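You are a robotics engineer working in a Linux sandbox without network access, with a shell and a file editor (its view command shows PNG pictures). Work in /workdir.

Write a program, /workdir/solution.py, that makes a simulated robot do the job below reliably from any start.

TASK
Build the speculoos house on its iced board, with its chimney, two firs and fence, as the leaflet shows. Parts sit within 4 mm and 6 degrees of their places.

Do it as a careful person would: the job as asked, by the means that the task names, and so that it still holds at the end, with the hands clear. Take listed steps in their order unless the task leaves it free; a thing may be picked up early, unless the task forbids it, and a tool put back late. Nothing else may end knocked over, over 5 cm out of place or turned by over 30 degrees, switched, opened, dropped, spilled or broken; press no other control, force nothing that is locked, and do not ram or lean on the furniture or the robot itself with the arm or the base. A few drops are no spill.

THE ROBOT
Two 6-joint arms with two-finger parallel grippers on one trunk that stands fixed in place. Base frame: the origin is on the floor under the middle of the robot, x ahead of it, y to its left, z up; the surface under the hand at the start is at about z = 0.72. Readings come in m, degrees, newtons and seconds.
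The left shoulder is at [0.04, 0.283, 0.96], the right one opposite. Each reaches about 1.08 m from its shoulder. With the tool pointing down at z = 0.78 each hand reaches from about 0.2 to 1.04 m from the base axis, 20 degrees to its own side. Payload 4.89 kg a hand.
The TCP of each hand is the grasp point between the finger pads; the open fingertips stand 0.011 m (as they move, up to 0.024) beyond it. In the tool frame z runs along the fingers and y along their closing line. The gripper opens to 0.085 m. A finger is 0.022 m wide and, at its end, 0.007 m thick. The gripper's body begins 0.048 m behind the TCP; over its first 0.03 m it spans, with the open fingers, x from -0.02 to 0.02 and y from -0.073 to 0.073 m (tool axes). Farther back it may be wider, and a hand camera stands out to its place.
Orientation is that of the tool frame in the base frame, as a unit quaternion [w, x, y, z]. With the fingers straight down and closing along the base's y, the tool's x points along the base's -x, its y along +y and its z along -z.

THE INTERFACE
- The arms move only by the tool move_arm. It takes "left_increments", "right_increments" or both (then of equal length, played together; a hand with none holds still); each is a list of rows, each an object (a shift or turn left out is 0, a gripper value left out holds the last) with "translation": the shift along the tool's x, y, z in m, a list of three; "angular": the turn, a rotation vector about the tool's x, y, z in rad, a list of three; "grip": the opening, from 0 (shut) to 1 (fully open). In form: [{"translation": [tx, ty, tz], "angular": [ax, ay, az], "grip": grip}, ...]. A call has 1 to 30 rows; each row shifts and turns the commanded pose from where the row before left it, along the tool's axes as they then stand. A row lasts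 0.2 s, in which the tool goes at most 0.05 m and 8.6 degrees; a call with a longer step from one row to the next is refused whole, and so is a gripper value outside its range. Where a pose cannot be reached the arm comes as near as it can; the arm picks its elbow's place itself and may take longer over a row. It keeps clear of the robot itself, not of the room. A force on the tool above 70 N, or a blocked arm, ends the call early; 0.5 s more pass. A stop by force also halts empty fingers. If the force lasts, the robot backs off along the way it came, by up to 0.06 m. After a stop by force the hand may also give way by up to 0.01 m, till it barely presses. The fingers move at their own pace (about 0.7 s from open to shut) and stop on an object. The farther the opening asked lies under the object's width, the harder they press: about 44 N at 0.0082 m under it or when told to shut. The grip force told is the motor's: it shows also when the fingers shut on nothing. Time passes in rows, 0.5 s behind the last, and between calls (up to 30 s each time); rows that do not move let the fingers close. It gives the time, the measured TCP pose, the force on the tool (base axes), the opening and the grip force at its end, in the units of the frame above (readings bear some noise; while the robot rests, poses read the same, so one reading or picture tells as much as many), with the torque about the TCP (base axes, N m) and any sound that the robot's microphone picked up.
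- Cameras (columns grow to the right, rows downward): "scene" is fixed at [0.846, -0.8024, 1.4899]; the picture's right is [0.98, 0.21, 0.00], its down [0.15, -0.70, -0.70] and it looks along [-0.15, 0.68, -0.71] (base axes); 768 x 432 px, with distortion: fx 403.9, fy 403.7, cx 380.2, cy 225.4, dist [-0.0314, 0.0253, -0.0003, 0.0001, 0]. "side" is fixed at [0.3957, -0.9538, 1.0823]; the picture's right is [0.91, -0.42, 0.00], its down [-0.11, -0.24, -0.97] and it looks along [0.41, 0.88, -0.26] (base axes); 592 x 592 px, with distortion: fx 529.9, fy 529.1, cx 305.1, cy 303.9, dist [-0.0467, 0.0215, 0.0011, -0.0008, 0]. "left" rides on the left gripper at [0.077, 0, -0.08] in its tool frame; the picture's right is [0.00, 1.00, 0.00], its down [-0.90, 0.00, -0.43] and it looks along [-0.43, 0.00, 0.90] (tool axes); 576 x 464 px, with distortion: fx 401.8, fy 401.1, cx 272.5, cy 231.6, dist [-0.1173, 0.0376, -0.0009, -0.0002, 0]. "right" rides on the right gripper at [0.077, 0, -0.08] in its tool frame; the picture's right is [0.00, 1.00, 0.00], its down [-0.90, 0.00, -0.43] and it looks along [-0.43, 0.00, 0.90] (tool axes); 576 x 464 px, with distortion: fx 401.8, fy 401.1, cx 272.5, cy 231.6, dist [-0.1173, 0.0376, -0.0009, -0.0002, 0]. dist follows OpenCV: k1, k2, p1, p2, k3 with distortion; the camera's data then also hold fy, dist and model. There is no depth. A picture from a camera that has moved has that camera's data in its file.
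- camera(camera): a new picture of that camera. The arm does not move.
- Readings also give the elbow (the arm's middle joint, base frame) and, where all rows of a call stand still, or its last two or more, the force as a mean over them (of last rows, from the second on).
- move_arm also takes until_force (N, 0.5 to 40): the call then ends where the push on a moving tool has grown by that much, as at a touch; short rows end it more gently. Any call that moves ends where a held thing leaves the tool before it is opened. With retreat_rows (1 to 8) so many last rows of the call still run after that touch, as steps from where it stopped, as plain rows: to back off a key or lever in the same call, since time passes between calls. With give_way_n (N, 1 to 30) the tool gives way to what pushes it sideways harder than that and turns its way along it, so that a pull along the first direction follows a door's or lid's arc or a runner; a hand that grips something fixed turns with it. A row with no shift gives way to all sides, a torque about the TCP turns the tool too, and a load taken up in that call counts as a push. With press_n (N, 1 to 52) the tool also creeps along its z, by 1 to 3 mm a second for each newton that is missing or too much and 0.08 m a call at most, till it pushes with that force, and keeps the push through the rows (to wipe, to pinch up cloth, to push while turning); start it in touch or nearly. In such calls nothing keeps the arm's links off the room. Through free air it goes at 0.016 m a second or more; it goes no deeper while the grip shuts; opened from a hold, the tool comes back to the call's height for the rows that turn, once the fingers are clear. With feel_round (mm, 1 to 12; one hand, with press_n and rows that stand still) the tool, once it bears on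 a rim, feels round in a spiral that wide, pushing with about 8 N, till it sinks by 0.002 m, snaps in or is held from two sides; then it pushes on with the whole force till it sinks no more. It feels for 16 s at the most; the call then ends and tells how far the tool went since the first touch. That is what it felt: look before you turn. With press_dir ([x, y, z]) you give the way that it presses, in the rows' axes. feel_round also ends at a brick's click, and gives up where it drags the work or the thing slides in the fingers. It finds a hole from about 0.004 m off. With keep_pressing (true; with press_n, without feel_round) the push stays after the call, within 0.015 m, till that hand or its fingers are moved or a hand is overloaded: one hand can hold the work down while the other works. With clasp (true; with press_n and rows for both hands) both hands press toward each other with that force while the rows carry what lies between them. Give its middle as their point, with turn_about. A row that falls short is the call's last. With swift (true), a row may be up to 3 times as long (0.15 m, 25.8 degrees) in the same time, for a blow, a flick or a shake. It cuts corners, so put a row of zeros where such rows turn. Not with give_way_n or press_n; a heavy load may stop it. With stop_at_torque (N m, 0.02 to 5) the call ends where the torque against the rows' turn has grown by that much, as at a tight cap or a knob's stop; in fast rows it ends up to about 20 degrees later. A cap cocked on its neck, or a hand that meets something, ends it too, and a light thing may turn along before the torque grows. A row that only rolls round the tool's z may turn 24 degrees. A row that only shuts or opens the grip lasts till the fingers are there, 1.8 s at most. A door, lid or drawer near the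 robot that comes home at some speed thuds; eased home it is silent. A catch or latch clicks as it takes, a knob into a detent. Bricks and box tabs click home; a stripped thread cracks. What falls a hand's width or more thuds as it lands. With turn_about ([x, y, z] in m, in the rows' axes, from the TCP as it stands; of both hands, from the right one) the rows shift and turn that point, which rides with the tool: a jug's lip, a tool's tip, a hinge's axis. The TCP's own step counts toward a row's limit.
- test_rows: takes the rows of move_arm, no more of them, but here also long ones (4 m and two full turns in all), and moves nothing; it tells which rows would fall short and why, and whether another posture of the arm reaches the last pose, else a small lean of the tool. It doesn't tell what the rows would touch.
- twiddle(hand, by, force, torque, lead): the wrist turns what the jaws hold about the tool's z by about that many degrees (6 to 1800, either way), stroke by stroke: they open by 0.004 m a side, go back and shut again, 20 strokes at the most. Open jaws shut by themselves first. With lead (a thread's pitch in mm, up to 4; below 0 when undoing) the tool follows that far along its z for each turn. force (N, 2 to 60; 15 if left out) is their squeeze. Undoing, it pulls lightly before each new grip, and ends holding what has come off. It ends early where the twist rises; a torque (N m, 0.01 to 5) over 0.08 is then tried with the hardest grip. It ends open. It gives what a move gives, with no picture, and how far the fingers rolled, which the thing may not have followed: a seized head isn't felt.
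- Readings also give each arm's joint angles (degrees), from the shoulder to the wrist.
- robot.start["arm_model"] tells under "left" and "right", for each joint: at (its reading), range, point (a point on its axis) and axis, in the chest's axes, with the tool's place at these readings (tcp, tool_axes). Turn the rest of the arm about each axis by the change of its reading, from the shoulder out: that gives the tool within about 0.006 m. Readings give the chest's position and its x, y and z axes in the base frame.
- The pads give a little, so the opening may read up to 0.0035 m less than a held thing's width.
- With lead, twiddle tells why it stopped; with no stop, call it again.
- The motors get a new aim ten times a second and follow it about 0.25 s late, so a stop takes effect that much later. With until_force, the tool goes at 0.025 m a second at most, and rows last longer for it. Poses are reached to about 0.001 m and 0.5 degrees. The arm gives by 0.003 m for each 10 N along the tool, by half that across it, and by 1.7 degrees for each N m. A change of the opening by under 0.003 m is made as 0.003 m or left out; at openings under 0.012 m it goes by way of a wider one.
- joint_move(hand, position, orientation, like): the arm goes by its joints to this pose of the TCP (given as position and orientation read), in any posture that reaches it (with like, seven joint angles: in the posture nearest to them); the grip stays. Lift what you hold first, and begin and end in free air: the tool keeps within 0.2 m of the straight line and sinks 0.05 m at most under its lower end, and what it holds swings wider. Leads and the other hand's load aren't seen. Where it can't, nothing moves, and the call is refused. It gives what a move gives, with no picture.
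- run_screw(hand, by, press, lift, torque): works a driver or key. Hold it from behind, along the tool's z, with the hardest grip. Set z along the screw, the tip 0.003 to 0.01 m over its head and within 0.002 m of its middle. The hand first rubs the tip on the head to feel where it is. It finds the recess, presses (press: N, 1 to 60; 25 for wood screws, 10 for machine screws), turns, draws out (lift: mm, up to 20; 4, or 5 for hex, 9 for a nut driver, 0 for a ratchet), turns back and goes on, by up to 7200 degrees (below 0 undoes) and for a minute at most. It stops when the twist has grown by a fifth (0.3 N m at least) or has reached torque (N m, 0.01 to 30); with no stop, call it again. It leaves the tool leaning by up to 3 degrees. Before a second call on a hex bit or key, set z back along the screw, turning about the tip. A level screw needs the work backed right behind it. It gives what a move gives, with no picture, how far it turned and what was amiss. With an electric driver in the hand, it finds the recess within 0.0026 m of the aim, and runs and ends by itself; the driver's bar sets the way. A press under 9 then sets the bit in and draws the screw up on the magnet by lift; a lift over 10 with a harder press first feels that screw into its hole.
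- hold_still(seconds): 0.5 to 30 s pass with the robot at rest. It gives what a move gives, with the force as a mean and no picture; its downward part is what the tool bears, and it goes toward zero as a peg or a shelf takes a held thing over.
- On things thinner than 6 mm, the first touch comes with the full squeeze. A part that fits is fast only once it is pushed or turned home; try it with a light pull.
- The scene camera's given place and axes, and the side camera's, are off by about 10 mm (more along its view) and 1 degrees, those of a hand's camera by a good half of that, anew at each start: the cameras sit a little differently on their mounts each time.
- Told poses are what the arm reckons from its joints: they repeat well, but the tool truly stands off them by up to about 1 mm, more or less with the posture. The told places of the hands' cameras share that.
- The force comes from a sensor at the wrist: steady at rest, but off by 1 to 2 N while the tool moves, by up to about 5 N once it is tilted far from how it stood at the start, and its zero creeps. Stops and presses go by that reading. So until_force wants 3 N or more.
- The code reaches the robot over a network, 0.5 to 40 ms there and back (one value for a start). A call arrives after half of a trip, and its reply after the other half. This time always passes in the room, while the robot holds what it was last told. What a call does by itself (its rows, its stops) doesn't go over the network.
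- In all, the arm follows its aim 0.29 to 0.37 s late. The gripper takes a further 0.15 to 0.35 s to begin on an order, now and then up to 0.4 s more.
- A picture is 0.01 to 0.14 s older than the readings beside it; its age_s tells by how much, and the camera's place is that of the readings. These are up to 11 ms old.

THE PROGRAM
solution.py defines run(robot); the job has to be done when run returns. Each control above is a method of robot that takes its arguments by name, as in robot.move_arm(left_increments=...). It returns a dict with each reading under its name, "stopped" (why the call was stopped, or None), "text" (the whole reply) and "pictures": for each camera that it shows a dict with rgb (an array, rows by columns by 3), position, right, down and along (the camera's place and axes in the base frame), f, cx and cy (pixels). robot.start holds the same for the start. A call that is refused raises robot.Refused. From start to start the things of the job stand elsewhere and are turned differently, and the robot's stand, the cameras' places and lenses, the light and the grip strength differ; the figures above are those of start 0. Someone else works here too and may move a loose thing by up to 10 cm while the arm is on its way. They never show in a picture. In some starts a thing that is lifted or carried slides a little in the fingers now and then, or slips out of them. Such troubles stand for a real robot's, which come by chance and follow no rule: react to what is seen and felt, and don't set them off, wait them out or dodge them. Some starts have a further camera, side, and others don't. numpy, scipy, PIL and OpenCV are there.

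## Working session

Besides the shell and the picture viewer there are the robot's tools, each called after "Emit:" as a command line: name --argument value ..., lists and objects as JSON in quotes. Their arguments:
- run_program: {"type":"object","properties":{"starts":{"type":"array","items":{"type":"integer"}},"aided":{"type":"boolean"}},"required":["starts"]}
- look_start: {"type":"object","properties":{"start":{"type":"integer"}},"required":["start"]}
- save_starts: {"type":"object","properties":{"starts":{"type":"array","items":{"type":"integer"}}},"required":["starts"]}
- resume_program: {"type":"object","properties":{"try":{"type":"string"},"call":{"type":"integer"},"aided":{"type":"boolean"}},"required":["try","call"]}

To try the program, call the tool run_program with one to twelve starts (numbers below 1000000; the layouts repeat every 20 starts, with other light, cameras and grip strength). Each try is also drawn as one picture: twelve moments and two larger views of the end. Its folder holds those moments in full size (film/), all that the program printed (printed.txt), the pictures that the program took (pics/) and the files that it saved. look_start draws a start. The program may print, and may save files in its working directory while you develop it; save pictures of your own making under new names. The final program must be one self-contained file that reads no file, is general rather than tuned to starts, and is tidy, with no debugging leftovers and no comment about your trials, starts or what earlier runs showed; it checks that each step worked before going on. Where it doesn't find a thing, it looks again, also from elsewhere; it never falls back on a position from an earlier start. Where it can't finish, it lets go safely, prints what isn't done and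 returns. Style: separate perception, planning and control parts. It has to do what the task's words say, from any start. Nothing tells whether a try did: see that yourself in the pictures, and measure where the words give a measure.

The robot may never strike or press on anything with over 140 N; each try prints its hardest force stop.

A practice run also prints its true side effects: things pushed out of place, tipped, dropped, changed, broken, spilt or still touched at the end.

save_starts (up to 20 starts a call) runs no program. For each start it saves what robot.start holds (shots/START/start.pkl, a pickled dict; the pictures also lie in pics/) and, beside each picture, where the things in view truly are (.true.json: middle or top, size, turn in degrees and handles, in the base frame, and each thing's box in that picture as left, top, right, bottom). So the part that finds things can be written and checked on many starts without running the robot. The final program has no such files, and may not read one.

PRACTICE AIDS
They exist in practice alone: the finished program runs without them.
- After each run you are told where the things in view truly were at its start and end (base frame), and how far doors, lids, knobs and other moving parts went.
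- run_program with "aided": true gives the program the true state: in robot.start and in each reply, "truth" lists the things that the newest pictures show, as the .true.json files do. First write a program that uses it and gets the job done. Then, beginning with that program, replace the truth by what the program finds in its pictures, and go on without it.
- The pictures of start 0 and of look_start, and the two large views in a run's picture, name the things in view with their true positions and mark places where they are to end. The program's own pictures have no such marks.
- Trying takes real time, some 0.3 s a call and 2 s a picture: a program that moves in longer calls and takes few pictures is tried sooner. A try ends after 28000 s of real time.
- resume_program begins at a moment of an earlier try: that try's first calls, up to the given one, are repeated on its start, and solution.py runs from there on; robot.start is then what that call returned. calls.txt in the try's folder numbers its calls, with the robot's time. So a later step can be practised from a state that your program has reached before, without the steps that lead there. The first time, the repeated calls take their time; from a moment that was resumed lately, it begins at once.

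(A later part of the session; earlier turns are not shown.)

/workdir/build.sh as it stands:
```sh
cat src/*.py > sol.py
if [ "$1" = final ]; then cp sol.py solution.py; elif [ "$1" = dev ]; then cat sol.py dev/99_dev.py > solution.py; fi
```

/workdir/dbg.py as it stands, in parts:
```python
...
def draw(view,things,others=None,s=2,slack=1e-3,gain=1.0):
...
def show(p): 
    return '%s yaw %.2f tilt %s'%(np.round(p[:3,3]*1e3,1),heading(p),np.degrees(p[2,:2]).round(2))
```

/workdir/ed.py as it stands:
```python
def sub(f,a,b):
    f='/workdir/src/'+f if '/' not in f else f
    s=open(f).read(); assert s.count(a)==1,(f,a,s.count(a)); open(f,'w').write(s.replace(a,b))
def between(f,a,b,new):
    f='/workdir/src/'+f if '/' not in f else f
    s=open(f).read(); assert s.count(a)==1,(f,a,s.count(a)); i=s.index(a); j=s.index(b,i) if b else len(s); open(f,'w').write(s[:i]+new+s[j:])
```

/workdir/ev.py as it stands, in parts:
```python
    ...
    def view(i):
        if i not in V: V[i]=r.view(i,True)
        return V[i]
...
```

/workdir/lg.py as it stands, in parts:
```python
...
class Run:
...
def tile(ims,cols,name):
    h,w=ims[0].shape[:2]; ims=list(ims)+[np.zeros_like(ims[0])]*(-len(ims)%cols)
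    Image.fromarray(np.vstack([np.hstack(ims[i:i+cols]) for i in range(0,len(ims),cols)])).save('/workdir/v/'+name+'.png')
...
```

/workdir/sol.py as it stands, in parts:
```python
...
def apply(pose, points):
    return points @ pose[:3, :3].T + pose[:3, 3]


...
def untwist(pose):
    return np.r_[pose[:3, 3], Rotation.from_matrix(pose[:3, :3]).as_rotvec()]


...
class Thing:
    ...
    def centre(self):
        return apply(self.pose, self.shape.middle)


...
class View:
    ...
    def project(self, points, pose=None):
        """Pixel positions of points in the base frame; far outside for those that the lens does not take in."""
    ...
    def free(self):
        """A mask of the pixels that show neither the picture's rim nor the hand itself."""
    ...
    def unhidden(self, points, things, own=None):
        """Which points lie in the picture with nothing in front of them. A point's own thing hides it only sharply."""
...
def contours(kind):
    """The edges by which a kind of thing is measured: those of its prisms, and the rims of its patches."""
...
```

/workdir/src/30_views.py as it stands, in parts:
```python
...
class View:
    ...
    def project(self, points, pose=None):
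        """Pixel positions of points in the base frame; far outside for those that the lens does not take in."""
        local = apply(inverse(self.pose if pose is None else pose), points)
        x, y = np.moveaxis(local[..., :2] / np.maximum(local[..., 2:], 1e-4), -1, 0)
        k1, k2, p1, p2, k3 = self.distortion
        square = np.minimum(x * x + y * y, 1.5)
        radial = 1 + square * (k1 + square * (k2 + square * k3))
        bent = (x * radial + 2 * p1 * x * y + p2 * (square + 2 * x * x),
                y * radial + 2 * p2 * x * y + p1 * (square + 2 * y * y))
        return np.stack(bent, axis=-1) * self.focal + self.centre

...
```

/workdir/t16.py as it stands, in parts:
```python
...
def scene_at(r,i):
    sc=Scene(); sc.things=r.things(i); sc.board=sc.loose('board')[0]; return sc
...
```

```bash
cd /workdir && cat lg.py dbg.py t16.py tr.py
```

```text
from dbg import *
import os
class Run:
    def __init__(s,n):
        s.dir=sorted(glob.glob(f'/workdir/runs/{n}*' if isinstance(n,str) else f'/workdir/runs/{n:03d}_*'))[0]
        s.log=pickle.load(open(s.dir+'/log.pkl','rb'))
        s.files=[f for f in sorted(glob.glob(s.dir+'/pics/*.png'),key=lambda f:int(os.path.basename(f).split('_')[0])) if not os.path.basename(f).startswith('000_')]
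        s.cams={}
    def view(s,i,final=False):
        e=s.log[i]; cam=Camera(); cam.cast=e['cast']; cam.mount=e['mount']
        if final:
            last=[x for x in s.log if x['hand']==e['hand']][-1]
            cam=s.cams.setdefault(e['hand'],cam); cam.mount=last['mount']; cam.cast=last['cast']
        T=e['told']; pic=dict(rgb=np.array(Image.open(s.files[i]).convert('RGB')),right=T[:3,0],down=T[:3,1],along=T[:3,2],position=T[:3,3],f=e['focal'][0],fy=e['focal'][1],cx=e['centre'][0],cy=e['centre'][1],dist=e['dist'])
        v=View(pic,cam,e['tool'],e['opening']); v.number=i; return v
    def things(s,i):
        W=[]
        for k,p,seat in s.log[i]['things']:
            t=Thing(k,p); t.seat=seat; W.append(t)
        return W
    def held(s,i):
        h=s.log[i]['held']; return h and Thing(h[0],s.log[i]['tool']@h[1])
    def truth(s,i): return [Thing(NAMES[t['name']],tpose(t)) for t in s.log[i]['truth'] or [] if t['name'] in NAMES]
def tile(ims,cols,name):
    h,w=ims[0].shape[:2]; ims=list(ims)+[np.zeros_like(ims[0])]*(-len(ims)%cols)
    Image.fromarray(np.vstack([np.hstack(ims[i:i+cols]) for i in range(0,len(ims),cols)])).save('/workdir/v/'+name+'.png')
if __name__=='__main__':
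    import sys
    r=Run(sys.argv[1]); ids=[int(a) for a in sys.argv[2:]]
    ims=[]
    for i in ids:
        im=np.clip(r.view(i).rgb,0,255).astype(np.uint8).copy(); cv2.putText(im,str(i),(5,20),0,.7,(255,0,255),2); ims.append(im)
    tile(ims,min(3,len(ims)),'a')
from truthworld import *
from tools import loadcam,sheet
from xlib import q2R
from PIL import Image
PAL=np.array([(0,0,0),(120,160,220),(255,255,255),(200,80,0),(200,170,90),(255,150,200),(220,0,0),(255,255,0),(0,200,0)],np.uint8)
def mkview(pic,cam,opening=85,tool=None):
    axes=np.column_stack([pic[n] for n in('right','down','along')])
    if tool is None: tool=frame(axes,pic['position'])@inverse(CAMERA_MOUNT)
    return View(pic,cam,tool,opening)
def draw(view,things,others=None,s=2,slack=1e-3,gain=1.0):
    im=cv2.resize(np.clip(view.rgb*gain,0,255).astype(np.uint8),None,fx=s,fy=s,interpolation=cv2.INTER_CUBIC)
    cs,_=cv2.findContours(cv2.resize(view.free,None,fx=s,fy=s,interpolation=0),cv2.RETR_LIST,cv2.CHAIN_APPROX_NONE); cv2.drawContours(im,cs,-1,(255,0,255),1)
    for t in things:
        oth=[o for o in (others if others is not None else things) if o is not t]
        e=contours(t.kind); P=apply(t.pose,e.points); ok=view.unhidden(P,[t]+oth,t)
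        for u in view.project(P[ok]): cv2.circle(im,tuple(np.round((u+.5)*s-.5).astype(int)),0,(0,255,255),-1)
        m=match_edges(view,t,oth,slack)
        if m is None: continue
        r=np.sum((view.project(m.points)-m.pixels)*m.normals,1)
        for u,d in zip(m.pixels,r): cv2.circle(im,tuple(np.round((u+.5)*s-.5).astype(int)),1,(0,255,0) if abs(d)<.7 else (255,255,0) if abs(d)<1.5 else (255,0,0),-1)
    return im
def show(p): 
    return '%s yaw %.2f tilt %s'%(np.round(p[:3,3]*1e3,1),heading(p),np.degrees(p[2,:2]).round(2))
# measure_held against truth
from lg import *
import sys,time
np.set_printoptions(suppress=True,linewidth=200,precision=1)
def scene_at(r,i):
    sc=Scene(); sc.things=r.things(i); sc.board=sc.loose('board')[0]; return sc
if __name__=='__main__':
  for s in sys.argv[1:]:
    r=Run('013_start'+s); prev=None; n=0; bad=0; weak=0
    for i,e in enumerate(r.log):
        if not e['held']: prev=None; continue
        kind,hold=e['held']; sc=scene_at(r,i)
        if prev is None:
            H0=hold; idx=min((k for k,t in enumerate(sc.things) if t.kind==kind),key=lambda k:apart(sc.things[k].pose,e['tool']@hold)[0])
        part=sc.things[idx]; part.pose=e['tool']@H0
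        ts=[t for t in e['truth'] or [] if NAMES.get(t['name'])==kind]
        if not ts: continue
        t=min(ts,key=lambda t:np.linalg.norm(part.centre-t['centre'])); d=(np.array(t['centre'])-part.centre)*1e3
        if prev is None: d0=d; t0=t['tilt']-tilt(part.pose)
        prev=1
        v=r.view(i); res=sc.measure_held(part,v); m=(apply(res.pose,part.shape.middle)-part.centre)*1e3
        n+=1; true=d-d0; weak+=not res.is_convincing
        if abs(true[2])>2 or np.abs(m).max()>1.2 or not res.is_convincing:
            print(s,i,kind,'true',true,'tilt %.0f'%(t['tilt']-tilt(part.pose)-t0),'meas',m,'rot %.1f'%apart(res.pose,part.pose)[1],res.count,res.expected,flush=True)
    print(s,'held pictures',n,'weak',weak)
# truth of house parts relative to the true board for each logged picture: python3 tr.py 013_start104 from to [kind]
from lg import *
import sys
np.set_printoptions(suppress=True,linewidth=220,precision=1)
r=Run(sys.argv[1]); last={}
for i in range(int(sys.argv[2]),min(int(sys.argv[3]),len(r.log))):
    tr=r.log[i]['truth'] or []; B=[t for t in r.things(i) if t.kind=='board'][0]
    out=[]
    for k,t in enumerate(tr):
        if t['name'] not in NAMES or NAMES[t['name']] not in PARTS: continue
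        if sys.argv[4:] and sys.argv[4] not in t['name']: continue
        c=apply(inverse(B.pose),np.array(t['centre']))*1e3
        if not sys.argv[4:] and (abs(c[0])>160 or abs(c[1])>105): continue
        s='%s %s y%.0f t%d'%(NAMES[t['name']][:6],c.round(0).astype(int),(t['yaw']-heading(B.pose)+90)%180-90,t['tilt'])
        if s not in last: out.append(s); last[s]=1
    if out: print(i,r.log[i]['hand'][0],'held' if r.log[i]['held'] else '',' | '.join(out))
```

```bash
cd /workdir && cat > vw.py <<'E'
# python3 vw.py run kind i j k ... : draws the believed thing of a kind nearest the picture's middle, cropped
from t16 import *
import sys
def crop(im,c,h):
    H,W=im.shape[:2]; x=int(np.clip(c[0],h,W-h)); y=int(np.clip(c[1],h,H-h)); return im[y-h:y+h,x-h:x+h]
r=Run(sys.argv[1]); kind=sys.argv[2]; ims=[]
ids=[int(a) for a in sys.argv[3:]]
sc=scene_at(r,ids[-1]); v0=r.view(ids[0])
t=min([t for t in sc.things if t.kind==kind],key=lambda t:np.linalg.norm(v0.project(t.centre[None])[0]-(288,232)))
for i in ids:
    v=r.view(i); im=draw(v,[t],sc.things,s=2,slack=1.2e-3); c=v.project(t.centre[None])[0]*2
    im=crop(im,c,260).copy(); cv2.putText(im,str(i),(5,20),0,.7,(255,0,255),2); ims.append(im)
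tile(ims,min(3,len(ims)),'a')
E
python3 vw.py 014_start104 "pointed fir" 106 107 108 109 110 111
```

```text
(no output)
```

View /workdir/v/a.png

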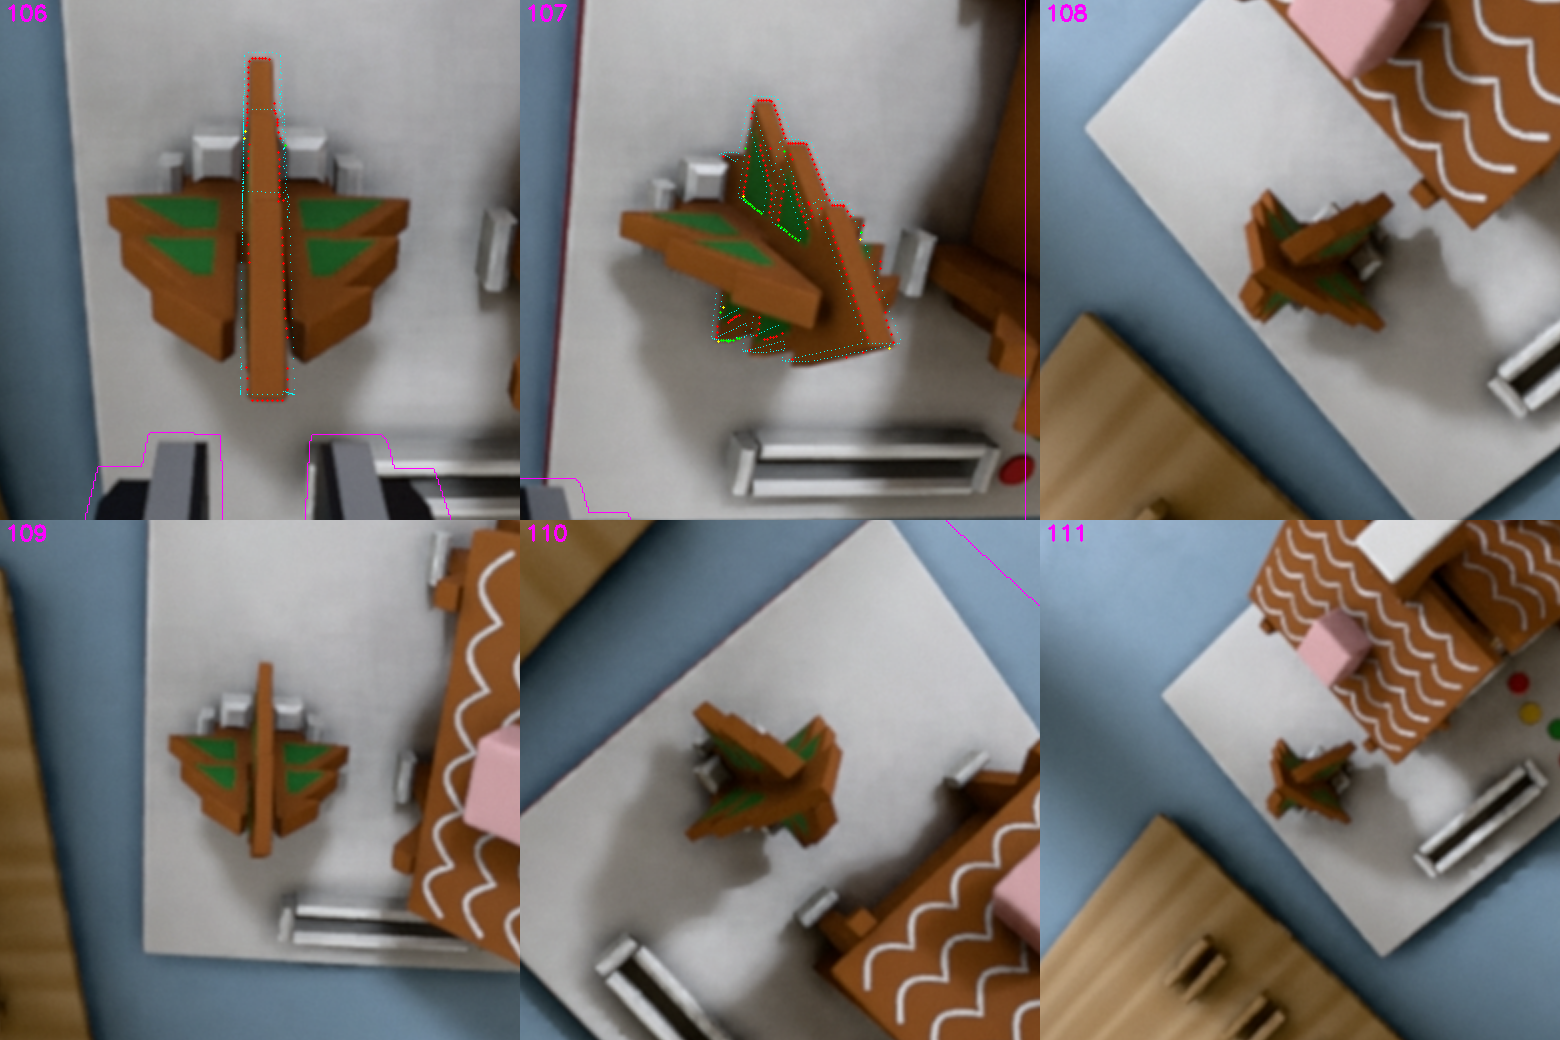

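```bash
cd /workdir && cat > t20.py <<'E'
from t16 import *
r=Run('014_start104')
for i in (107,108,111):
    sc=scene_at(r,i); v=r.view(i)
    for t in sc.things:
        if t.kind=='pointed fir':
            P=apply(t.pose,contours(t.kind).points)
            print(i,show(t.pose),t.seat is not None,v.unhidden(P,[]).mean().round(2),[(o.kind,round(1-v.unhidden(P,[o],t).mean()/max(v.unhidden(P,[]).mean(),1e-3),2)) for o in sc.things if v.unhidden(P,[o],t).mean()<v.unhidden(P,[]).mean()])
E
python3 t20.py; ls runs | grep 011; for d in runs/011_*; do echo $d; head -c 1800 $d/printed.txt; echo; done | head -120
```

```text
107 [ 594.3 -148.6  731.6] yaw -3.63 tilt [-0.  0.] False 1.0 [('board', np.float64(0.14)), ('forked fir', np.float64(0.31)), ('pointed fir', np.float64(0.37))]
107 [579.3  88.8 731.6] yaw -3.63 tilt [-0.  0.] True 0.0 []
108 [ 594.4 -148.5  731. ] yaw -3.56 tilt [-0.  0.] True 0.0 []
108 [579.1  88.9 731. ] yaw -3.56 tilt [-0.  0.] True 0.0 []
111 [ 594.4 -148.5  731. ] yaw -3.56 tilt [-0.  0.] True 0.0 []
111 [579.1  88.9 731. ] yaw -3.56 tilt [-0.  0.] True 0.8 [('board', np.float64(0.18)), ('forked fir', np.float64(0.32)), ('pointed fir', np.float64(0.4))]
011_start21
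011_start22
011_start23
011_start44
011_start66
runs/011_start21
door 6.7/5 6.7/6 6.7/5 6.7/5 6.7/6 6.7/6 6.7/5 6.7/4 6.7/2 6.7/5 6.7/4 6.7/4
bisc 7.3/0 6.7/28 6.7/2 6.7/4 6.7/1 6.7/4 6.7/4 6.7/5 6.7/1 6.7/4 6.7/4 6.7/4
fork 6.7/4 6.7/4 6.7/4 6.5/30 6.7/4 6.7/6 6.7/0 6.5/31 6.7/2 6.7/1 6.7/4 6.7/4

runs/011_start22
door 6.7/4 6.7/5 6.7/5 6.7/6 6.7/1 5.6/34 6.1/0 6.1/0 6.1/0 5.6/1 6.1/0 6.1/0
bisc 6.7/1 6.7/7 6.7/0 5.6/34 6.1/0 6.1/0 6.1/0 5.6/0 5.1/2 5.1/2 6.1/0 6.1/0
fork 6.7/3 6.1/34 6.1/0 6.1/0 6.4/0 5.6/5 6.1/0 6.1/0 6.4/0 6.1/0 6.1/0 6.4/0

runs/011_start23
door 6.8/2 6.8/3 6.8/2 6.8/19 6.8/1 6.8/3 6.8/2 6.8/18 6.8/1 6.8/18 6.8/1 6.8/18
bisc 6.8/2 6.8/18 6.8/1 6.8/18 6.8/2 6.8/18 6.8/2 6.8/18 6.8/2 6.8/3 6.8/2 6.8/2
fork 6.8/2 6.8/3 6.8/2 6.8/18 6.8/4 6.8/3 6.8/2 6.8/18 6.8/2 6.8/3 6.8/3 6.8/18

runs/011_start44
door 6.8/2 6.8/3 6.8/3 6.8/4 7.2/0 6.8/25 6.8/2 6.8/4 6.8/3 6.8/4 6.8/4 6.8/3
bisc 6.8/2 6.8/24 6.8/2 6.8/3 6.8/4 6.8/6 6.8/5 6.8/4 7.2/0 6.8/24 6.8/3 6.8/3
fork 6.8/3 6.8/4 6.8/4 6.8/4 6.8/3 6.8/3 6.8/3 6.8/3 6.8/3 6.8/4 6.8/4 6.8/3

runs/011_start66
door 7.2/0 6.8/7 7.2/0 5.5/35 5.5/1 6.5/0 6.8/0 5.5/1 6.1/0 5.5/2 6.1/0 6.1/0
bisc 6.8/5 6.8/5 6.8/6 6.8/7 6.8/4 6.8/7 6.8/0 5.5/37 6.5/0 6.5/0 5.5/3 6.1/0
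fork 6.8/2 6.8/8 6.8/6 6.8/6 6.8/1 5.5/36 6.1/0 6.1/0 5.5/0 5.5/0 5.5/1 6.1/0
```

```bash
cd /workdir && cat > t20.py <<'E'
from t16 import *
r=Run('014_start104')
print([(i,round(r.log[i]['opening']),round(r.view(i).free.mean(),2)) for i in list(range(0,20))+list(range(100,116))])
ims=[]
for i in (2,108,111):
    v=r.view(i); im=np.clip(v.rgb,0,255).astype(np.uint8); im[v.free==0]//=3; ims.append(im); print(v.distortion,v.focal,v.centre, untwist(v.camera.mount).round(4))
tile(ims,3,'a')
E
python3 t20.py
```

```text
[(0, 85, np.float64(0.83)), (1, 85, np.float64(0.83)), (2, 85, np.float64(0.83)), (3, 85, np.float64(0.83)), (4, 85, np.float64(0.83)), (5, 85, np.float64(0.83)), (6, 85, np.float64(0.83)), (7, 85, np.float64(0.83)), (8, 85, np.float64(0.11)), (9, 85, np.float64(0.83)), (10, 85, np.float64(0.83)), (11, 85, np.float64(0.83)), (12, 85, np.float64(0.83)), (13, 85, np.float64(0.83)), (14, 85, np.float64(0.83)), (15, 85, np.float64(0.83)), (16, 85, np.float64(0.83)), (17, 85, np.float64(0.1)), (18, 18, np.float64(0.76)), (19, 18, np.float64(0.77)), (100, 15, np.float64(0.78)), (101, 15, np.float64(0.78)), (102, 18, np.float64(0.78)), (103, 18, np.float64(0.77)), (104, 5, np.float64(0.79)), (105, 5, np.float64(0.79)), (106, 15, np.float64(0.78)), (107, 15, np.float64(0.78)), (108, 85, np.float64(0.08)), (109, 85, np.float64(0.1)), (110, 85, np.float64(0.12)), (111, 85, np.float64(0.09)), (112, 85, np.float64(0.11)), (113, 85, np.float64(0.11)), (114, 18, np.float64(0.77)), (115, 18, np.float64(0.76))]
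[-0.1  0.  -0.  -0.   0. ] [401.8 401.1] [272.5 231.6] [0. 0. 0. 0. 0. 0.]
[-0.1  0.  -0.  -0.   0. ] [401.8 401.1] [272.5 231.6] [-0. -0.  0. -0. -0. -0.]
[-0.1  0.  -0.  -0.   0. ] [401.8 401.1] [272.5 231.6] [-0. -0.  0. -0. -0. -0.]
```

View /workdir/v/a.png

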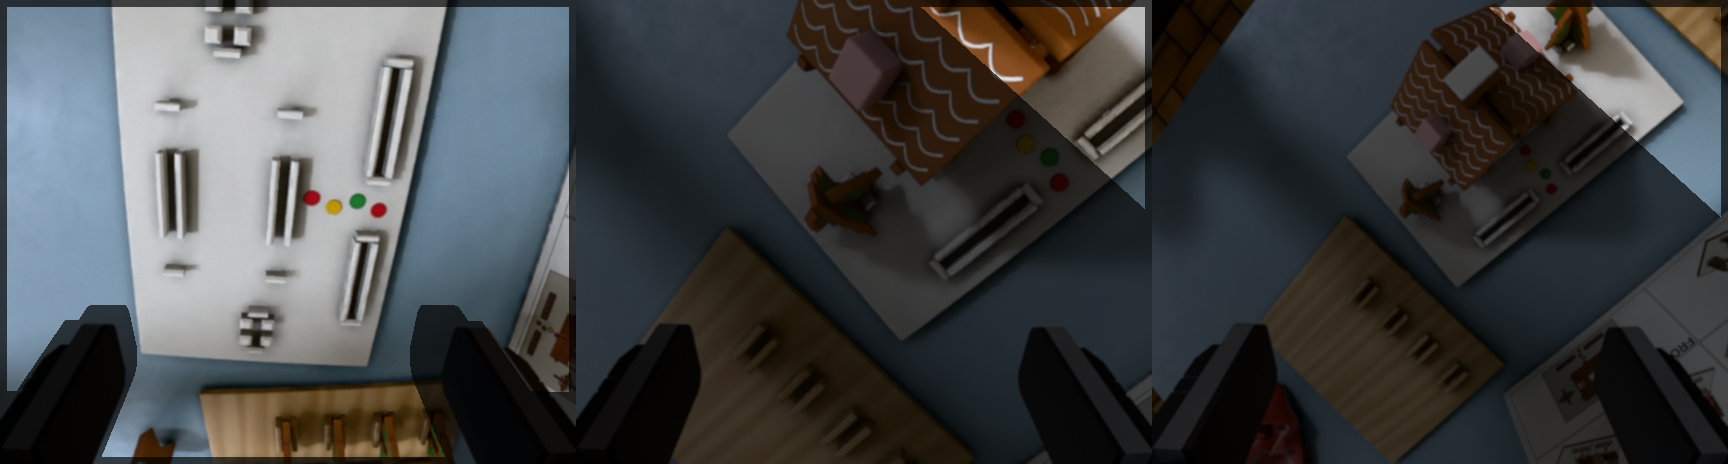

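```bash
cd /workdir && python3 - <<'E'
from ed import *
sub('src/30_views.py',"""        x, y = np.moveaxis(local[..., :2] / np.maximum(local[..., 2:], 1e-4), -1, 0)
""","""        depth = np.maximum(local[..., 2], 0.2 * np.hypot(local[..., 0], local[..., 1]) + 1e-6)
        x, y = local[..., 0] / depth, local[..., 1] / depth
""")
E
sh build.sh && python3 t20.py | head -1; ls runs/011_start21 runs/012_* runs/007_* | head -40; cat body.py | head -70
```

```text
[(0, 85, np.float64(0.83)), (1, 85, np.float64(0.83)), (2, 85, np.float64(0.83)), (3, 85, np.float64(0.83)), (4, 85, np.float64(0.83)), (5, 85, np.float64(0.83)), (6, 85, np.float64(0.83)), (7, 85, np.float64(0.83)), (8, 85, np.float64(0.85)), (9, 85, np.float64(0.83)), (10, 85, np.float64(0.83)), (11, 85, np.float64(0.83)), (12, 85, np.float64(0.83)), (13, 85, np.float64(0.83)), (14, 85, np.float64(0.83)), (15, 85, np.float64(0.83)), (16, 85, np.float64(0.83)), (17, 85, np.float64(0.84)), (18, 18, np.float64(0.76)), (19, 18, np.float64(0.77)), (100, 15, np.float64(0.78)), (101, 15, np.float64(0.78)), (102, 18, np.float64(0.78)), (103, 18, np.float64(0.77)), (104, 5, np.float64(0.79)), (105, 5, np.float64(0.79)), (106, 15, np.float64(0.78)), (107, 15, np.float64(0.78)), (108, 85, np.float64(0.84)), (109, 85, np.float64(0.84)), (110, 85, np.float64(0.85)), (111, 85, np.float64(0.84)), (112, 85, np.float64(0.85)), (113, 85, np.float64(0.85)), (114, 18, np.float64(0.77)), (115, 18, np.float64(0.76))]
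runs/007_start21:
calls.txt
film
film.png
pics
printed.txt
solution.py

runs/007_start22:
calls.txt
film
film.png
pics
printed.txt
solution.py

runs/007_start44:
calls.txt
film
film.png
pics
printed.txt
solution.py

runs/007_start66:
calls.txt
film
film.png
pics
printed.txt
solution.py

runs/011_start21:
calls.txt
film
film.png
pics
printed.txt
solution.py

def run(robot):
    x=X(robot); TR=robot.start['truth']
    def find(n): return sorted([t for t in TR if t['name']==n],key=lambda t:t['centre'][0])
    def heard(): return [l for l in x.last['text'].split('\n') if 'heard' in l]
    def grip(h,ws):
        x.last=robot.move_arm(**{h+'_increments':[{'grip':w/85} for w in ws]}); hd=heard()
        return '(%.1f,%.0f)%s'%(x.last[h+'_gripper_width']*1e3,x.last[h+'_gripper_force'],hd or '')
    def goto(h,t,z,op=16):
        R=rz(t['yaw'] if h=='left' else t['yaw']+180)@DOWN; c=np.array(t['centre'])
        p=x.pose(h)[0]; x.move(h,[p[0],p[1],0.95]); x.move(h,[c[0],c[1],0.95],R,grip=op/85); x.move(h,[c[0],c[1],z+0.035],R);x.move(h,[c[0],c[1],z+0.035],R); x.move(h,[c[0],c[1],z],R,step=0.01,until_force=5)
    for h,n,z in (('left','door gable',0.841),('left','biscuit side wall',0.799),('right','forked fir half',0.797),('right','pointed fir half',0.809)):
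        goto(h,find(n)[0],z); o=n[:12]
        for a,b in ((8.5,4.5),(8.5,4.5),(8.5,4),(8.5,4),(8.5,0)):
            grip(h,[a]); o+=' '+grip(h,[b]); grip(h,[16])
        print(o)
```

```bash
cd /workdir && for d in runs/012_* runs/007_*; do echo $d; head -c 1500 $d/printed.txt; echo; done | head -90; grep -h " grip True" runs/014_*/trace.txt | awk '$4<9{print $4, $6}' | sort -n | awk '{k=$1; n[k]++; s[k]+=$2} END{for(k in n) print k, n[k], s[k]/n[k]}' | sort -n
```

```text
runs/012_start21
0.0/27 0.0/28
door 6.7/3>6.5/28 6.5/2>6.5/10 6.5/4>6.5/15 6.5/0>6.5/6 6.5/1>6.5/9 6.5/1>6.0/33
bisc 6.7/4>6.7/6 6.7/2>6.7/13 6.7/2>6.7/14 6.7/2>6.7/9 6.7/4>6.5/30 6.7/0>6.7/12
fork 6.7/2>6.7/29 6.7/2>6.7/12 6.7/0>6.5/29 6.7/1>6.5/29 6.7/2>6.5/30 6.7/1>6.5/15
poin 6.7/0>6.7/10 6.7/5>6.7/13 6.7/1>6.7/16 6.7/3>6.5/30 6.7/0>6.5/31 6.7/0>6.5/32

runs/012_start23
0.0/17 0.0/18
door 6.8/2>6.8/18 6.8/3>6.8/18 6.8/2>6.8/10 6.8/3>6.8/4 6.8/0>6.8/7 6.8/2>6.8/18
bisc 6.8/2>6.8/18 6.8/0>6.8/7 6.8/2>6.8/18 6.8/1>6.8/5 6.8/2>6.8/18 6.8/2>6.8/18
fork 6.8/2>6.8/18 6.8/3>6.8/19 6.8/3>6.8/10 6.8/1>6.8/6 6.8/0>6.8/8 6.8/1>6.8/10
poin 6.8/2>6.8/6 6.8/1>6.8/8 6.8/0>6.8/10 6.8/0>6.8/20 6.8/1>6.8/18 6.8/2>6.8/10

runs/012_start66
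0.0/33 0.0/36
door 6.8/4>5.5/36 6.5/0>5.1/18 5.5/0>5.1/43 6.1/0>6.1/0 6.5/0>4.7/23 6.1/0>4.7/41
bisc 7.2/0>5.5/34 6.1/0>5.1/42 6.8/0>5.1/13 5.5/0>5.5/0 6.5/0>12.0/0 6.5/0>11.6/0
fork 6.8/1>5.1/34 6.8/0>5.1/8 5.5/0>4.7/43 6.1/0>6.1/0 6.8/0>4.7/7 6.1/0>4.4/42
poin 6.8/0>5.5/35 6.5/0>12.0/1 6.1/0>10.1/1 6.8/0>5.5/7 6.5/0>5.5/9 5.5/1>5.5/16

runs/007_start21
door gable (6.5,29) (6.5,6) (6.0,32) (6.0,6) (6.0,34)
biscuit side (6.7,7) (6.7,9) (6.7,29) (6.5,32) (6.5,34)
forked fir h (6.7,9) (6.5,30) (6.7,10) (6.7,10) (6.5,34)
pointed fir  (6.7,9) (6.7,30) (6.5,31) (6.5,32) (6.5,35)

runs/007_start22
door gable (6.7,11) (6.7,10) (6.7,12) (6.7,10) (5.1,39)
biscuit side (6.7,10) (5.1,34) (5.1,8) (5.1,7) (4.5,38)
forked fir h (6.7,8) (6.7,8) (6.7,12) (6.7,9) (5.1,40)
pointed fir  (6.7,12) (6.7,8) (6.7,13) (6.1,35) (5.1,40)

runs/007_start44
door gable (6.8,7) (6.8,6) (6.8,26) (6.8,8) (6.8,30)
biscuit side (6.8,6) (6.8,6) (6.8,26) (6.8,27) (6.5,29)
forked fir h (6.8,8) (6.8,6) (6.8,26) (6.8,8) (6.5,29)
pointed fir  (6.8,8) (6.8,8) (6.8,10) (6.8,11) (6.5,30)

runs/007_start66
door gable (5.5,37) (5.1,8) (5.1,7) (5.1,6) (4.7,42)
biscuit side (6.8,9) (5.5,36) (5.5,8) (5.5,7) (5.1,42)
forked fir h (6.8,12) (6.8,11) (5.5,39) (5.1,7) (4.4,42)
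pointed fir  (6.8,12) (6.8,9) (6.8,14) (6.1,37) (4.7,43)

4.3 1 35.6
5.0 1 37.7
5.2 1 37.3
5.3 3 41.7667
5.5 2 23
5.6 13 25.3615
5.7 3 23.1667
5.8 2 31.45
5.9 10 34.2
6.0 7 37.3714
6.1 2 36.5
6.3 1 23.5
6.4 1 22.6
6.5 9 26.4778
6.7 9 10.2778
6.8 69 9.31449
6.9 11 16.6727
```

```bash
cd /workdir && tail -25 runs/011_start21/solution.py; tail -16 runs/012_start21/solution.py; head -20 runs/011_start21/calls.txt | cut -c1-200
```

```text
        if s.last["stopped"] or np.linalg.norm(p1-p)>0.0025: print(h,"t",s.last['time_s'],'err mm',np.round((p1-p)*1000,1),'deg',round(np.degrees(Rot.from_matrix(R1.T@R).magnitude()),2),'F',s.last[h+'_contact_force'],'w',s.last[h+'_gripper_width'],s.last[h+'_gripper_force'],'pics',list(s.last.get('pictures',{})))
        return s.last
    def look(s,h,target,dist,yaw=0,pitch=0):
        R=rz(yaw)@ry(-pitch)@DOWN
        along=R@CAMR[:,2]
        p=np.array(target)-along*dist-R@CAMP
        s.move(h,p,R)
        return s.r.camera(camera=h)
def run(robot):
    x=X(robot); TR=robot.start['truth']
    def find(n): return sorted([t for t in TR if t['name']==n],key=lambda t:t['centre'][0])
    def heard(): return [l for l in x.last['text'].split('\n') if 'heard' in l]
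    def grip(h,ws):
        x.last=robot.move_arm(**{h+'_increments':[{'grip':w/85} for w in ws]}); hd=heard()
        return '%.1f/%.0f%s'%(x.last[h+'_gripper_width']*1e3,x.last[h+'_gripper_force'],hd or '')
    def goto(h,t,z,op=16):
        R=rz(t['yaw'] if h=='left' else t['yaw']+180)@DOWN; c=np.array(t['centre'])
        p=x.pose(h)[0]; x.move(h,[p[0],p[1],0.95]); x.move(h,[c[0],c[1],0.95],R,grip=op/85); x.move(h,[c[0],c[1],z+0.035],R);x.move(h,[c[0],c[1],z+0.035],R); x.move(h,[c[0],c[1],z],R,step=0.01,until_force=5)
    for h,n,z in (('left','door gable',0.841),('left','biscuit side wall',0.799),('right','forked fir half',0.797)):
        goto(h,find(n)[0],z); o=n[:4]
        for k in range(3):
            for a,b in ((9.3,6.1),(9.0,5.7),(16,6.1),(16,5.4)):
                if a<16: grip(h,[a])
                o+=' '+grip(h,[b]); grip(h,[16])
        print(o)
    x=X(robot); TR=robot.start['truth']
    def find(n): return sorted([t for t in TR if t['name']==n],key=lambda t:t['centre'][0])
    def heard(): return [l for l in x.last['text'].split('\n') if 'heard' in l]
    def grip(h,ws):
        x.last=robot.move_arm(**{h+'_increments':[{'grip':w/85} for w in ws]}); hd=heard()
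        return '%.1f/%.0f%s'%(x.last[h+'_gripper_width']*1e3,x.last[h+'_gripper_force'],hd or '')
    def goto(h,t,z,op=16):
        R=rz(t['yaw'] if h=='left' else t['yaw']+180)@DOWN; c=np.array(t['centre'])
        p=x.pose(h)[0]; x.move(h,[p[0],p[1],0.95]); x.move(h,[c[0],c[1],0.95],R,grip=op/85); x.move(h,[c[0],c[1],z+0.035],R);x.move(h,[c[0],c[1],z+0.035],R); x.move(h,[c[0],c[1],z],R,step=0.01,until_force=5)
    print(grip('left',[0]),grip('right',[0]))
    for h,n,z in (('left','door gable',0.841),('left','biscuit side wall',0.799),('right','forked fir half',0.797),('right','pointed fir half',0.809)):
        goto(h,find(n)[0],z); o=n[:4]
        for k in range(2):
            for b in (5.0,4.0,3.0):
                grip(h,[9.3]); o+=' '+grip(h,[6.1]); o+='>'+grip(h,[b]); grip(h,[16])
        print(o)
1 1.6 s move_arm
2 4.4 s move_arm
3 5.5 s move_arm
4 6.3 s move_arm
5 8.4 s move_arm
6 9.4 s move_arm
7 10.9 s move_arm
8 12.2 s move_arm
9 13.4 s move_arm
10 14.9 s move_arm
11 16.2 s move_arm
12 17.4 s move_arm
13 18.7 s move_arm
14 19.9 s move_arm
15 21.2 s move_arm
16 22.2 s move_arm
17 23.8 s move_arm
18 25.0 s move_arm
19 26.3 s move_arm
20 27.8 s move_arm
```

```bash
cd /workdir && grep -h -B12 -A3 "not sit right" runs/014_start1{06,12,13}/trace.txt | grep -v "measure board\|^--" | cut -c1-170 | head -130
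```

```text
 102.2 TAKE door gable left [770.8 264.1 729.8] y-85.5 t[-0. -0.] spot [  0.   0. 100.] lean 0 w7
 119.0    measure door gable [16] [-0.8  0.   0.6] [ 0.  -0.   0.1] 247/275 err [-0. -0.  1.] tilt 0/0 yaw 1
 123.3    measure door gable [17] [ 0.1 -0.1 -0.2] [-0.  -0.  -0.1] 206/216 err [-0. -0.  1.] tilt 0/0 yaw 1
 123.3    measure door gable [16, 17] [-0.  -0.1  0. ] [ 0.  -0.  -0.1] 458/488 err [-0. -0.  1.] tilt 0/0 yaw 1
 132.1    grip True 6.0 mm 38.9 N
 133.8    TRUE in hand door gable [ 0.1 -0.7  1.5 -0.3]
 145.5    held door gable 19 [-0.2 -0.5  0. ] [0.  0.  0.1] 97/106
 154.3    felt off [ 0.1  0.  12.5] dF [0.4 0.2 0.4] sq 38.7
 165.6    measure door gable [20, 21] [-1.4  0.5  3.1] [-0.  -1.8  0.2] 399/512 err [ 0.  0. -1.] tilt 2/4 yaw 0
 165.6 SETBACK Setback the door gable does not sit right
 173.6 TAKE door gable right [709.5 -30.8 735. ] y-84.9 t[ 1.8 -0. ] spot [  0.   0. 100.] lean 0 w7
 183.7    measure door gable [22] [-0.5 -0.9 -2. ] [-0.1  0.4 -0.8] 194/275 err [-1.  0. -3.] tilt 1/4 yaw -1
 187.5    measure door gable [23] [-1.1  1.3 -0.1] [0.1 1.4 0.6] 162/206 err [ 0. -0. -3.] tilt 0/4 yaw 0
 187.5    measure door gable [22, 23] [0.6 0.6 1.7] [-0.4 -0.2  0.5] 371/465 err [-0. -0. -1.] tilt 2/4 yaw -0
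 196.7    grip True 5.6 mm 44.0 N
 198.2    TRUE in hand door gable [-0.8 -0.4 -0.8  2.3]
 206.9    held door gable 25 [-0.1  1.   0. ] [0.  0.  0.1] 53/68
 214.7    felt off [-0.   0.2  8.8] dF [-0.1  2.1  0.7] sq 43.4
 225.9    measure door gable [26, 27] [-1.5 -0.1  2.6] [-0.1 -1.5  0.4] 382/470 err [ 0.  1. -2.] tilt 2/4 yaw 0
 225.9 SETBACK Setback the door gable does not sit right
 225.9 TAKE door gable right [708.5 -30.  734. ] y-84.6 t[ 1.5 -0.1] spot [  0.   0. 100.] lean 0 w7
 232.1    measure door gable [28] [-0.4 -1.2 -1.3] [ 0.   0.2 -0.8] 187/277 err [-1. -0. -3.] tilt 1/4 yaw -0
 235.6    measure door gable [29] [-1.1  1.2 -0.1] [0.  1.3 0.6] 159/191 err [ 0. -0. -3.] tilt 0/4 yaw 0
 235.6    measure door gable [28, 29] [0.6 0.5 1.7] [-0.5 -0.3  0.5] 373/465 err [ 0. -0. -1.] tilt 2/4 yaw 0
 245.0    grip True 5.6 mm 8.9 N
 246.5    TRUE in hand door gable [-0.4  0.5 -1.1  2.4]
 254.1    held door gable 31 [-0.3  0.6  0. ] [-0.  0. -0.] 47/65
 260.8    felt off [0.2 1.  8.4] dF [ 0.   0.4 -0.1] sq 8.4
 273.3    measure door gable [32, 33] [ 1.5 -0.9  5. ] [-0.5 -3.7  0.3] 453/487 err [-0. -0.  0.] tilt 4/4 yaw 0
 273.3 SETBACK Setback the door gable does not sit right
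 273.3 TAKE door gable right [707.7 -33.1 736.6] y-84.7 t[ 3.7 -0.5] spot [  0.   0. 100.] lean 0 w7
 281.4    measure door gable [34, 35] [-1.3  0.1 -0.3] [ 0.3  1.  -0. ] 443/570 err [-0.  0. -0.] tilt 3/4 yaw 0
 164.8 TAKE window gable left [828.8 281.  730.1] y-85.6 t[0. 0.] spot [  0.   0. 100.] lean 10 w7
 172.9    measure window gable [22] [-0.6 -0.1  0.4] [-0.   0.   0.1] 254/287 err [-0. -1.  1.] tilt 0/0 yaw 1
 177.5    measure window gable [23] [-0.1 -0.3 -0. ] [-0.  -0.  -0.1] 49/64 err [-1. -1.  1.] tilt 0/0 yaw 0
 177.5    measure window gable [22, 23] [-0.1 -0.1  0.1] [ 0. -0. -0.] 319/349 err [-0. -1.  1.] tilt 0/0 yaw 0
 187.3    grip True 6.8 mm 6.5 N
 189.0    TRUE in hand window gable [ 1.1 -0.   0.8 -0.2]
 202.0    held window gable 25 [-0.  -1.4 -0. ] [ 0.   0.  -0.1] 34/39
 212.6    felt off [-0.5  0.4 12.1] dF [0.9 1.5 1.5] sq 7.4
 223.5    measure window gable [26, 27] [0.9 0.4 5.2] [ 0.3 -3.7  0.1] 448/495 err [-1. -1.  1.] tilt 4/4 yaw 0
 223.5 SETBACK Setback the window gable does not sit right
 231.7 TAKE window gable right [824.4 -52.6 737.3] y-91.7 t[3.7 0.3] spot [  0.   0. 100.] lean 0 w7
 246.5    measure window gable [28, 29] [-0.9  1.9 -0.6] [-0.3 -0.1  0.6] 508/565 err [1. 0. 0.] tilt 4/4 yaw 1
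 251.3    measure window gable [30] [-4.1  0.4 -4.9] [ 0.   3.8 -0. ] 179/205 err [ 2.  0. -5.] tilt 0/4 yaw 1
 251.3    measure window gable [28, 29, 30] [-1.8  0.1 -1.7] [-0.1  1.6  0. ] 627/782 err [ 2.  0. -1.] tilt 2/4 yaw 1
 260.4    grip True 6.8 mm 9.4 N
 261.9    TRUE in hand window gable [ 2.9  0.2  2.2 -1.2]
 263.9    TRUE in hand window gable [2.3 0.7 2.5 1.7]
 268.5    held window gable 32 [ 0.1  1.6 -0. ] [ 0. -0. -0.] 22/45
 275.9    felt off [ 1.1 -0.2 15.8] dF [0.  0.8 1.2] sq 9.0
 286.6    measure window gable [33, 34] [2.7 0.4 5.5] [-0.7 -4.5  0.9] 285/310 err [ 1. -2.  1.] tilt 5/4 yaw 1
 286.6 SETBACK Setback the window gable does not sit right
 286.6 TAKE window gable right [825.9 -54.4 737.2] y-90.4 t[ 4.5 -0.7] spot [  0.   0. 100.] lean 0 w7
 297.1    measure window gable [35, 36] [-2.1 -0.1  0.5] [ 0.1  0.4 -0.1] 462/549 err [1. 0. 1.] tilt 4/4 yaw 1
1099.7    measure fence [110] [-0.9  2.  -0. ] [-0.   0.  -0.1] 168/184 err [-0. -1.  1.] tilt 0/0 yaw 0
1103.9    measure fence [111] [ 0.1 -0.2 -0.4] [-0.   0.   0.1] 132/136 err [-0. -1.  1.] tilt 0/0 yaw 0
1103.9    measure fence [110, 111] [ 0.1 -0.1 -0.3] [-0. -0.  0.] 300/317 err [-0. -1.  1.] tilt 0/0 yaw 0
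1113.7    grip True 6.8 mm 5.3 N
1115.4    TRUE in hand fence [ 0.9 -0.7  1.2  0.6]
1128.1    held fence 113 [ 0.1 -1.6  0. ] [-0.   0.   0.1] 74/81
1129.4    TRUE in hand fence [ 1.3  1.7  1.1 -0.4]
1137.9    felt off [-0.2 -0.4  9.8] dF [-0.4 -0.1 -0.2] sq 5.4
1148.5    measure fence [114, 115] [2.1 0.8 4.7] [ 1.2 -7.4 -0.2] 375/400 err [-1. -2.  1.] tilt 8/7 yaw 0
1148.5 SETBACK Setback the fence does not sit right
1160.2 TAKE fence right [ 676.6 -111.5  736.9] y-91.9 t[7.4 1.2] spot [18. -0. 32.] lean 0 w7
1173.9    measure fence [116, 117] [ 0.6 -1.1 -0.2] [-2.3 -1.4  0.3] 304/356 err [ 1. -1.  1.] tilt 9/7 yaw 1
1178.8    measure fence [118] [1.3 1.  2. ] [ 0.7  0.9 -0. ] 136/184 err [ 2. -3.  3.] tilt 8/7 yaw 1
1178.8    measure fence [116, 117, 118] [0.1 0.2 0.1] [-0.2  0.8  0.5] 392/495 err [ 1. -2.  1.] tilt 8/7 yaw 1
1190.2    grip True 6.8 mm 8.1 N
1191.7    TRUE in hand fence [-1.4  0.6  0.9 -1.1]
1194.0    TRUE in hand fence [-1.1  0.3  0.8  1.9]
1199.8    held fence 120 [-0.1  0.9  0. ] [-0.  0.  0.] 35/41
1205.5    TRUE in hand fence [-1.8  1.1 -1.4  5.8]
1207.6    felt off [-0.2 -0.3  7. ] dF [-0.2 -1.4  0.2] sq 7.4
1217.2    measure fence [121, 122] [-4.1  0.3  4.7] [0.8 8.  0.2] 324/376 err [ 1.  1. -0.] tilt 8/8 yaw 0
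1217.2 SETBACK Setback the fence does not sit right
1217.2 TAKE fence right [ 678.4 -104.2  737. ] y-90.8 t[-8.   0.8] spot [18. -0. 30.] lean 0 w7
1227.3    measure fence [123, 124] [ 1.2 -1.6  0.4] [-2.4 -1.8 -0.3] 315/353 err [ 0. -0. -0.] tilt 6/8 yaw -0
 108.0 TAKE door gable left [726.2 303.1 730.7] y-93.6 t[0. 0.] spot [  0.   0. 100.] lean 0 w7
 125.3    measure door gable [16] [0.4 0.5 0.1] [-0.  0. -0.] 231/256 err [ 1. -1.  2.] tilt 0/0 yaw 0
 129.7    measure door gable [17] [-0.  -0.3 -0.9] [ 0. -0. -0.] 161/193 err [ 0. -1.  1.] tilt 0/0 yaw 0
 129.7    measure door gable [16, 17] [-0.1 -0.2 -0.6] [ 0.  0. -0.] 411/449 err [ 0. -1.  1.] tilt 0/0 yaw 0
 139.3    grip True 6.8 mm 10.1 N
 140.9    TRUE in hand door gable [-1.3  0.5  1.  -0.1]
 157.3    held door gable 19 [-0.1 -0.5  0. ] [-0.   0.   0.1] 70/92
 164.6    felt off [ 0.4  0.3 12.9] dF [0.2 0.6 0.6] sq 10.1
 176.1    measure door gable [20, 21] [-2.1 -0.5  5.6] [-0.1  4.3  0. ] 476/521 err [ 1. -1.  1.] tilt 4/4 yaw -0
 176.1 SETBACK Setback the door gable does not sit right
 186.3 TAKE door gable right [667.3  10.7 737.7] y86.0 t[-4.3 -0.1] spot [  0.   0. 100.] lean 0 w7
 199.9    measure door gable [22, 23] [1.3 1.1 0.1] [-0.1 -0.2  0.1] 574/615 err [-1.  1.  1.] tilt 4/4 yaw 0
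 256.0 TAKE window gable left [776.  299.8 731. ] y-93.6 t[0. 0.] spot [  0.   0. 100.] lean 0 w7
 266.5    measure window gable [29] [0.6 0.5 0.1] [-0.  0. -0.] 209/234 err [ 1. -2.  2.] tilt 0/0 yaw 0
 269.9    measure window gable [30] [-0.5 -0.1 -1. ] [-0.  -0.  -0.1] 148/193 err [ 1. -1.  1.] tilt 0/0 yaw 0
 269.9    measure window gable [29, 30] [-0.2 -0.1 -0.4] [-0. -0. -0.] 365/426 err [ 1. -2.  1.] tilt 0/0 yaw 0
 278.4    grip True 6.8 mm 8.6 N
 280.1    TRUE in hand window gable [-1.7  0.6  1.4  0.8]
 293.3    held window gable 32 [-0.1 -0.3  0. ] [-0.   0.   0.1] 71/96
 302.1    felt off [ 0.4  1.  10.1] dF [-0.3  0.7  0.9] sq 8.2
 312.8    measure window gable [33, 34] [ 0.7 -0.3  4. ] [-0.1  2.   0.3] 429/498 err [ 1. -1. -0.] tilt 2/4 yaw 0
 312.8 SETBACK Setback the window gable does not sit right
 324.5 TAKE window gable right [746.9   7.7 736.1] y86.2 t[-2.  -0.1] spot [  0.   0. 100.] lean 0 w7
 334.5    measure window gable [35] [ 1.1  1.  -3. ] [-0.  -0.7 -0.9] 211/261 err [-1.  1. -3.] tilt 1/4 yaw -1
1119.0    measure fence [103] [0.6 0.6 0.4] [ 0.   0.  -0.2] 167/180 err [ 1. -1.  2.] tilt 0/0 yaw 0
1125.1    measure fence [104] [-0.5 -0.3 -0.7] [-0.   0.  -0.7] 135/187 err [ 1. -1.  1.] tilt 0/0 yaw -0
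1125.1    measure fence [103, 104] [-0.3 -0.3 -0.6] [-0.   0.  -0.1] 303/368 err [ 1. -1.  1.] tilt 0/0 yaw 0
1133.4    grip True 6.8 mm 11.2 N
1135.0    TRUE in hand fence [-1.4  0.2  1.4 -0.2]
1147.5    held fence 106 [-0.  -0.4  0. ] [-0.   0.  -0.2] 39/59
1155.5    TRUE in hand fence [-1.6 -1.  -1.   3.8]
1157.6    felt off [0.1 0.2 9.1] dF [0.9 2.  1.2] sq 10.6
1168.9    measure fence [107, 108] [-2.   0.9  5.8] [0.3 7.2 1.8] 296/372 err [-0. -0.  1.] tilt 7/8 yaw 2
1168.9 SETBACK Setback the fence does not sit right
1168.9 TAKE fence left [604.7  77.4 738.5] y87.7 t[-7.2  0.4] spot [18.  0. 30.] lean 0 w7
1185.0    measure fence [109, 110] [-1.8 -0.3 -0.8] [ 0.3  1.  -1.3] 361/391 err [ 0. -2.  1.] tilt 8/8 yaw 0
1188.8    measure fence [111] [ 4.2 -0.4 -4.8] [-0.5 -8.2 -0.2] 130/153 err [ 0. -1. -4.] tilt 0/8 yaw 0
1188.8    measure fence [109, 110, 111] [ 0.1 -0.2 -0.2] [-0.3 -0.   0.1] 556/609 err [ 0. -2.  1.] tilt 8/8 yaw 0
1198.4    grip True 6.8 mm 9.9 N
1199.9    TRUE in hand fence [-1.7  0.4  0.9 -0.1]
1212.4    held fence 113 [0.1 0.3 0. ] [-0.   0.   0.1] 77/111
1219.0    felt off [ 0.5  0.2 10.4] dF [-0.4  0.   0.4] sq 10.1
1231.5    measure fence [114, 115] [ 0.4 -1.2  6.6] [-0.3 -5.7  0.9] 280/295 err [-0.  0.  3.] tilt 6/7 yaw 1
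1231.5 SETBACK Setback the fence does not sit right
1244.3 TAKE fence right [595.7 -44.6 739.5] y-92.9 t[ 5.7 -0.3] spot [18.  0. 32.] lean 0 w7
1261.1    measure fence [116, 117] [ 0.1  0.2 -2.3] [ 0.4 -1.6 -0.8] 336/354 err [-0.  1.  1.] tilt 7/7 yaw 0
```

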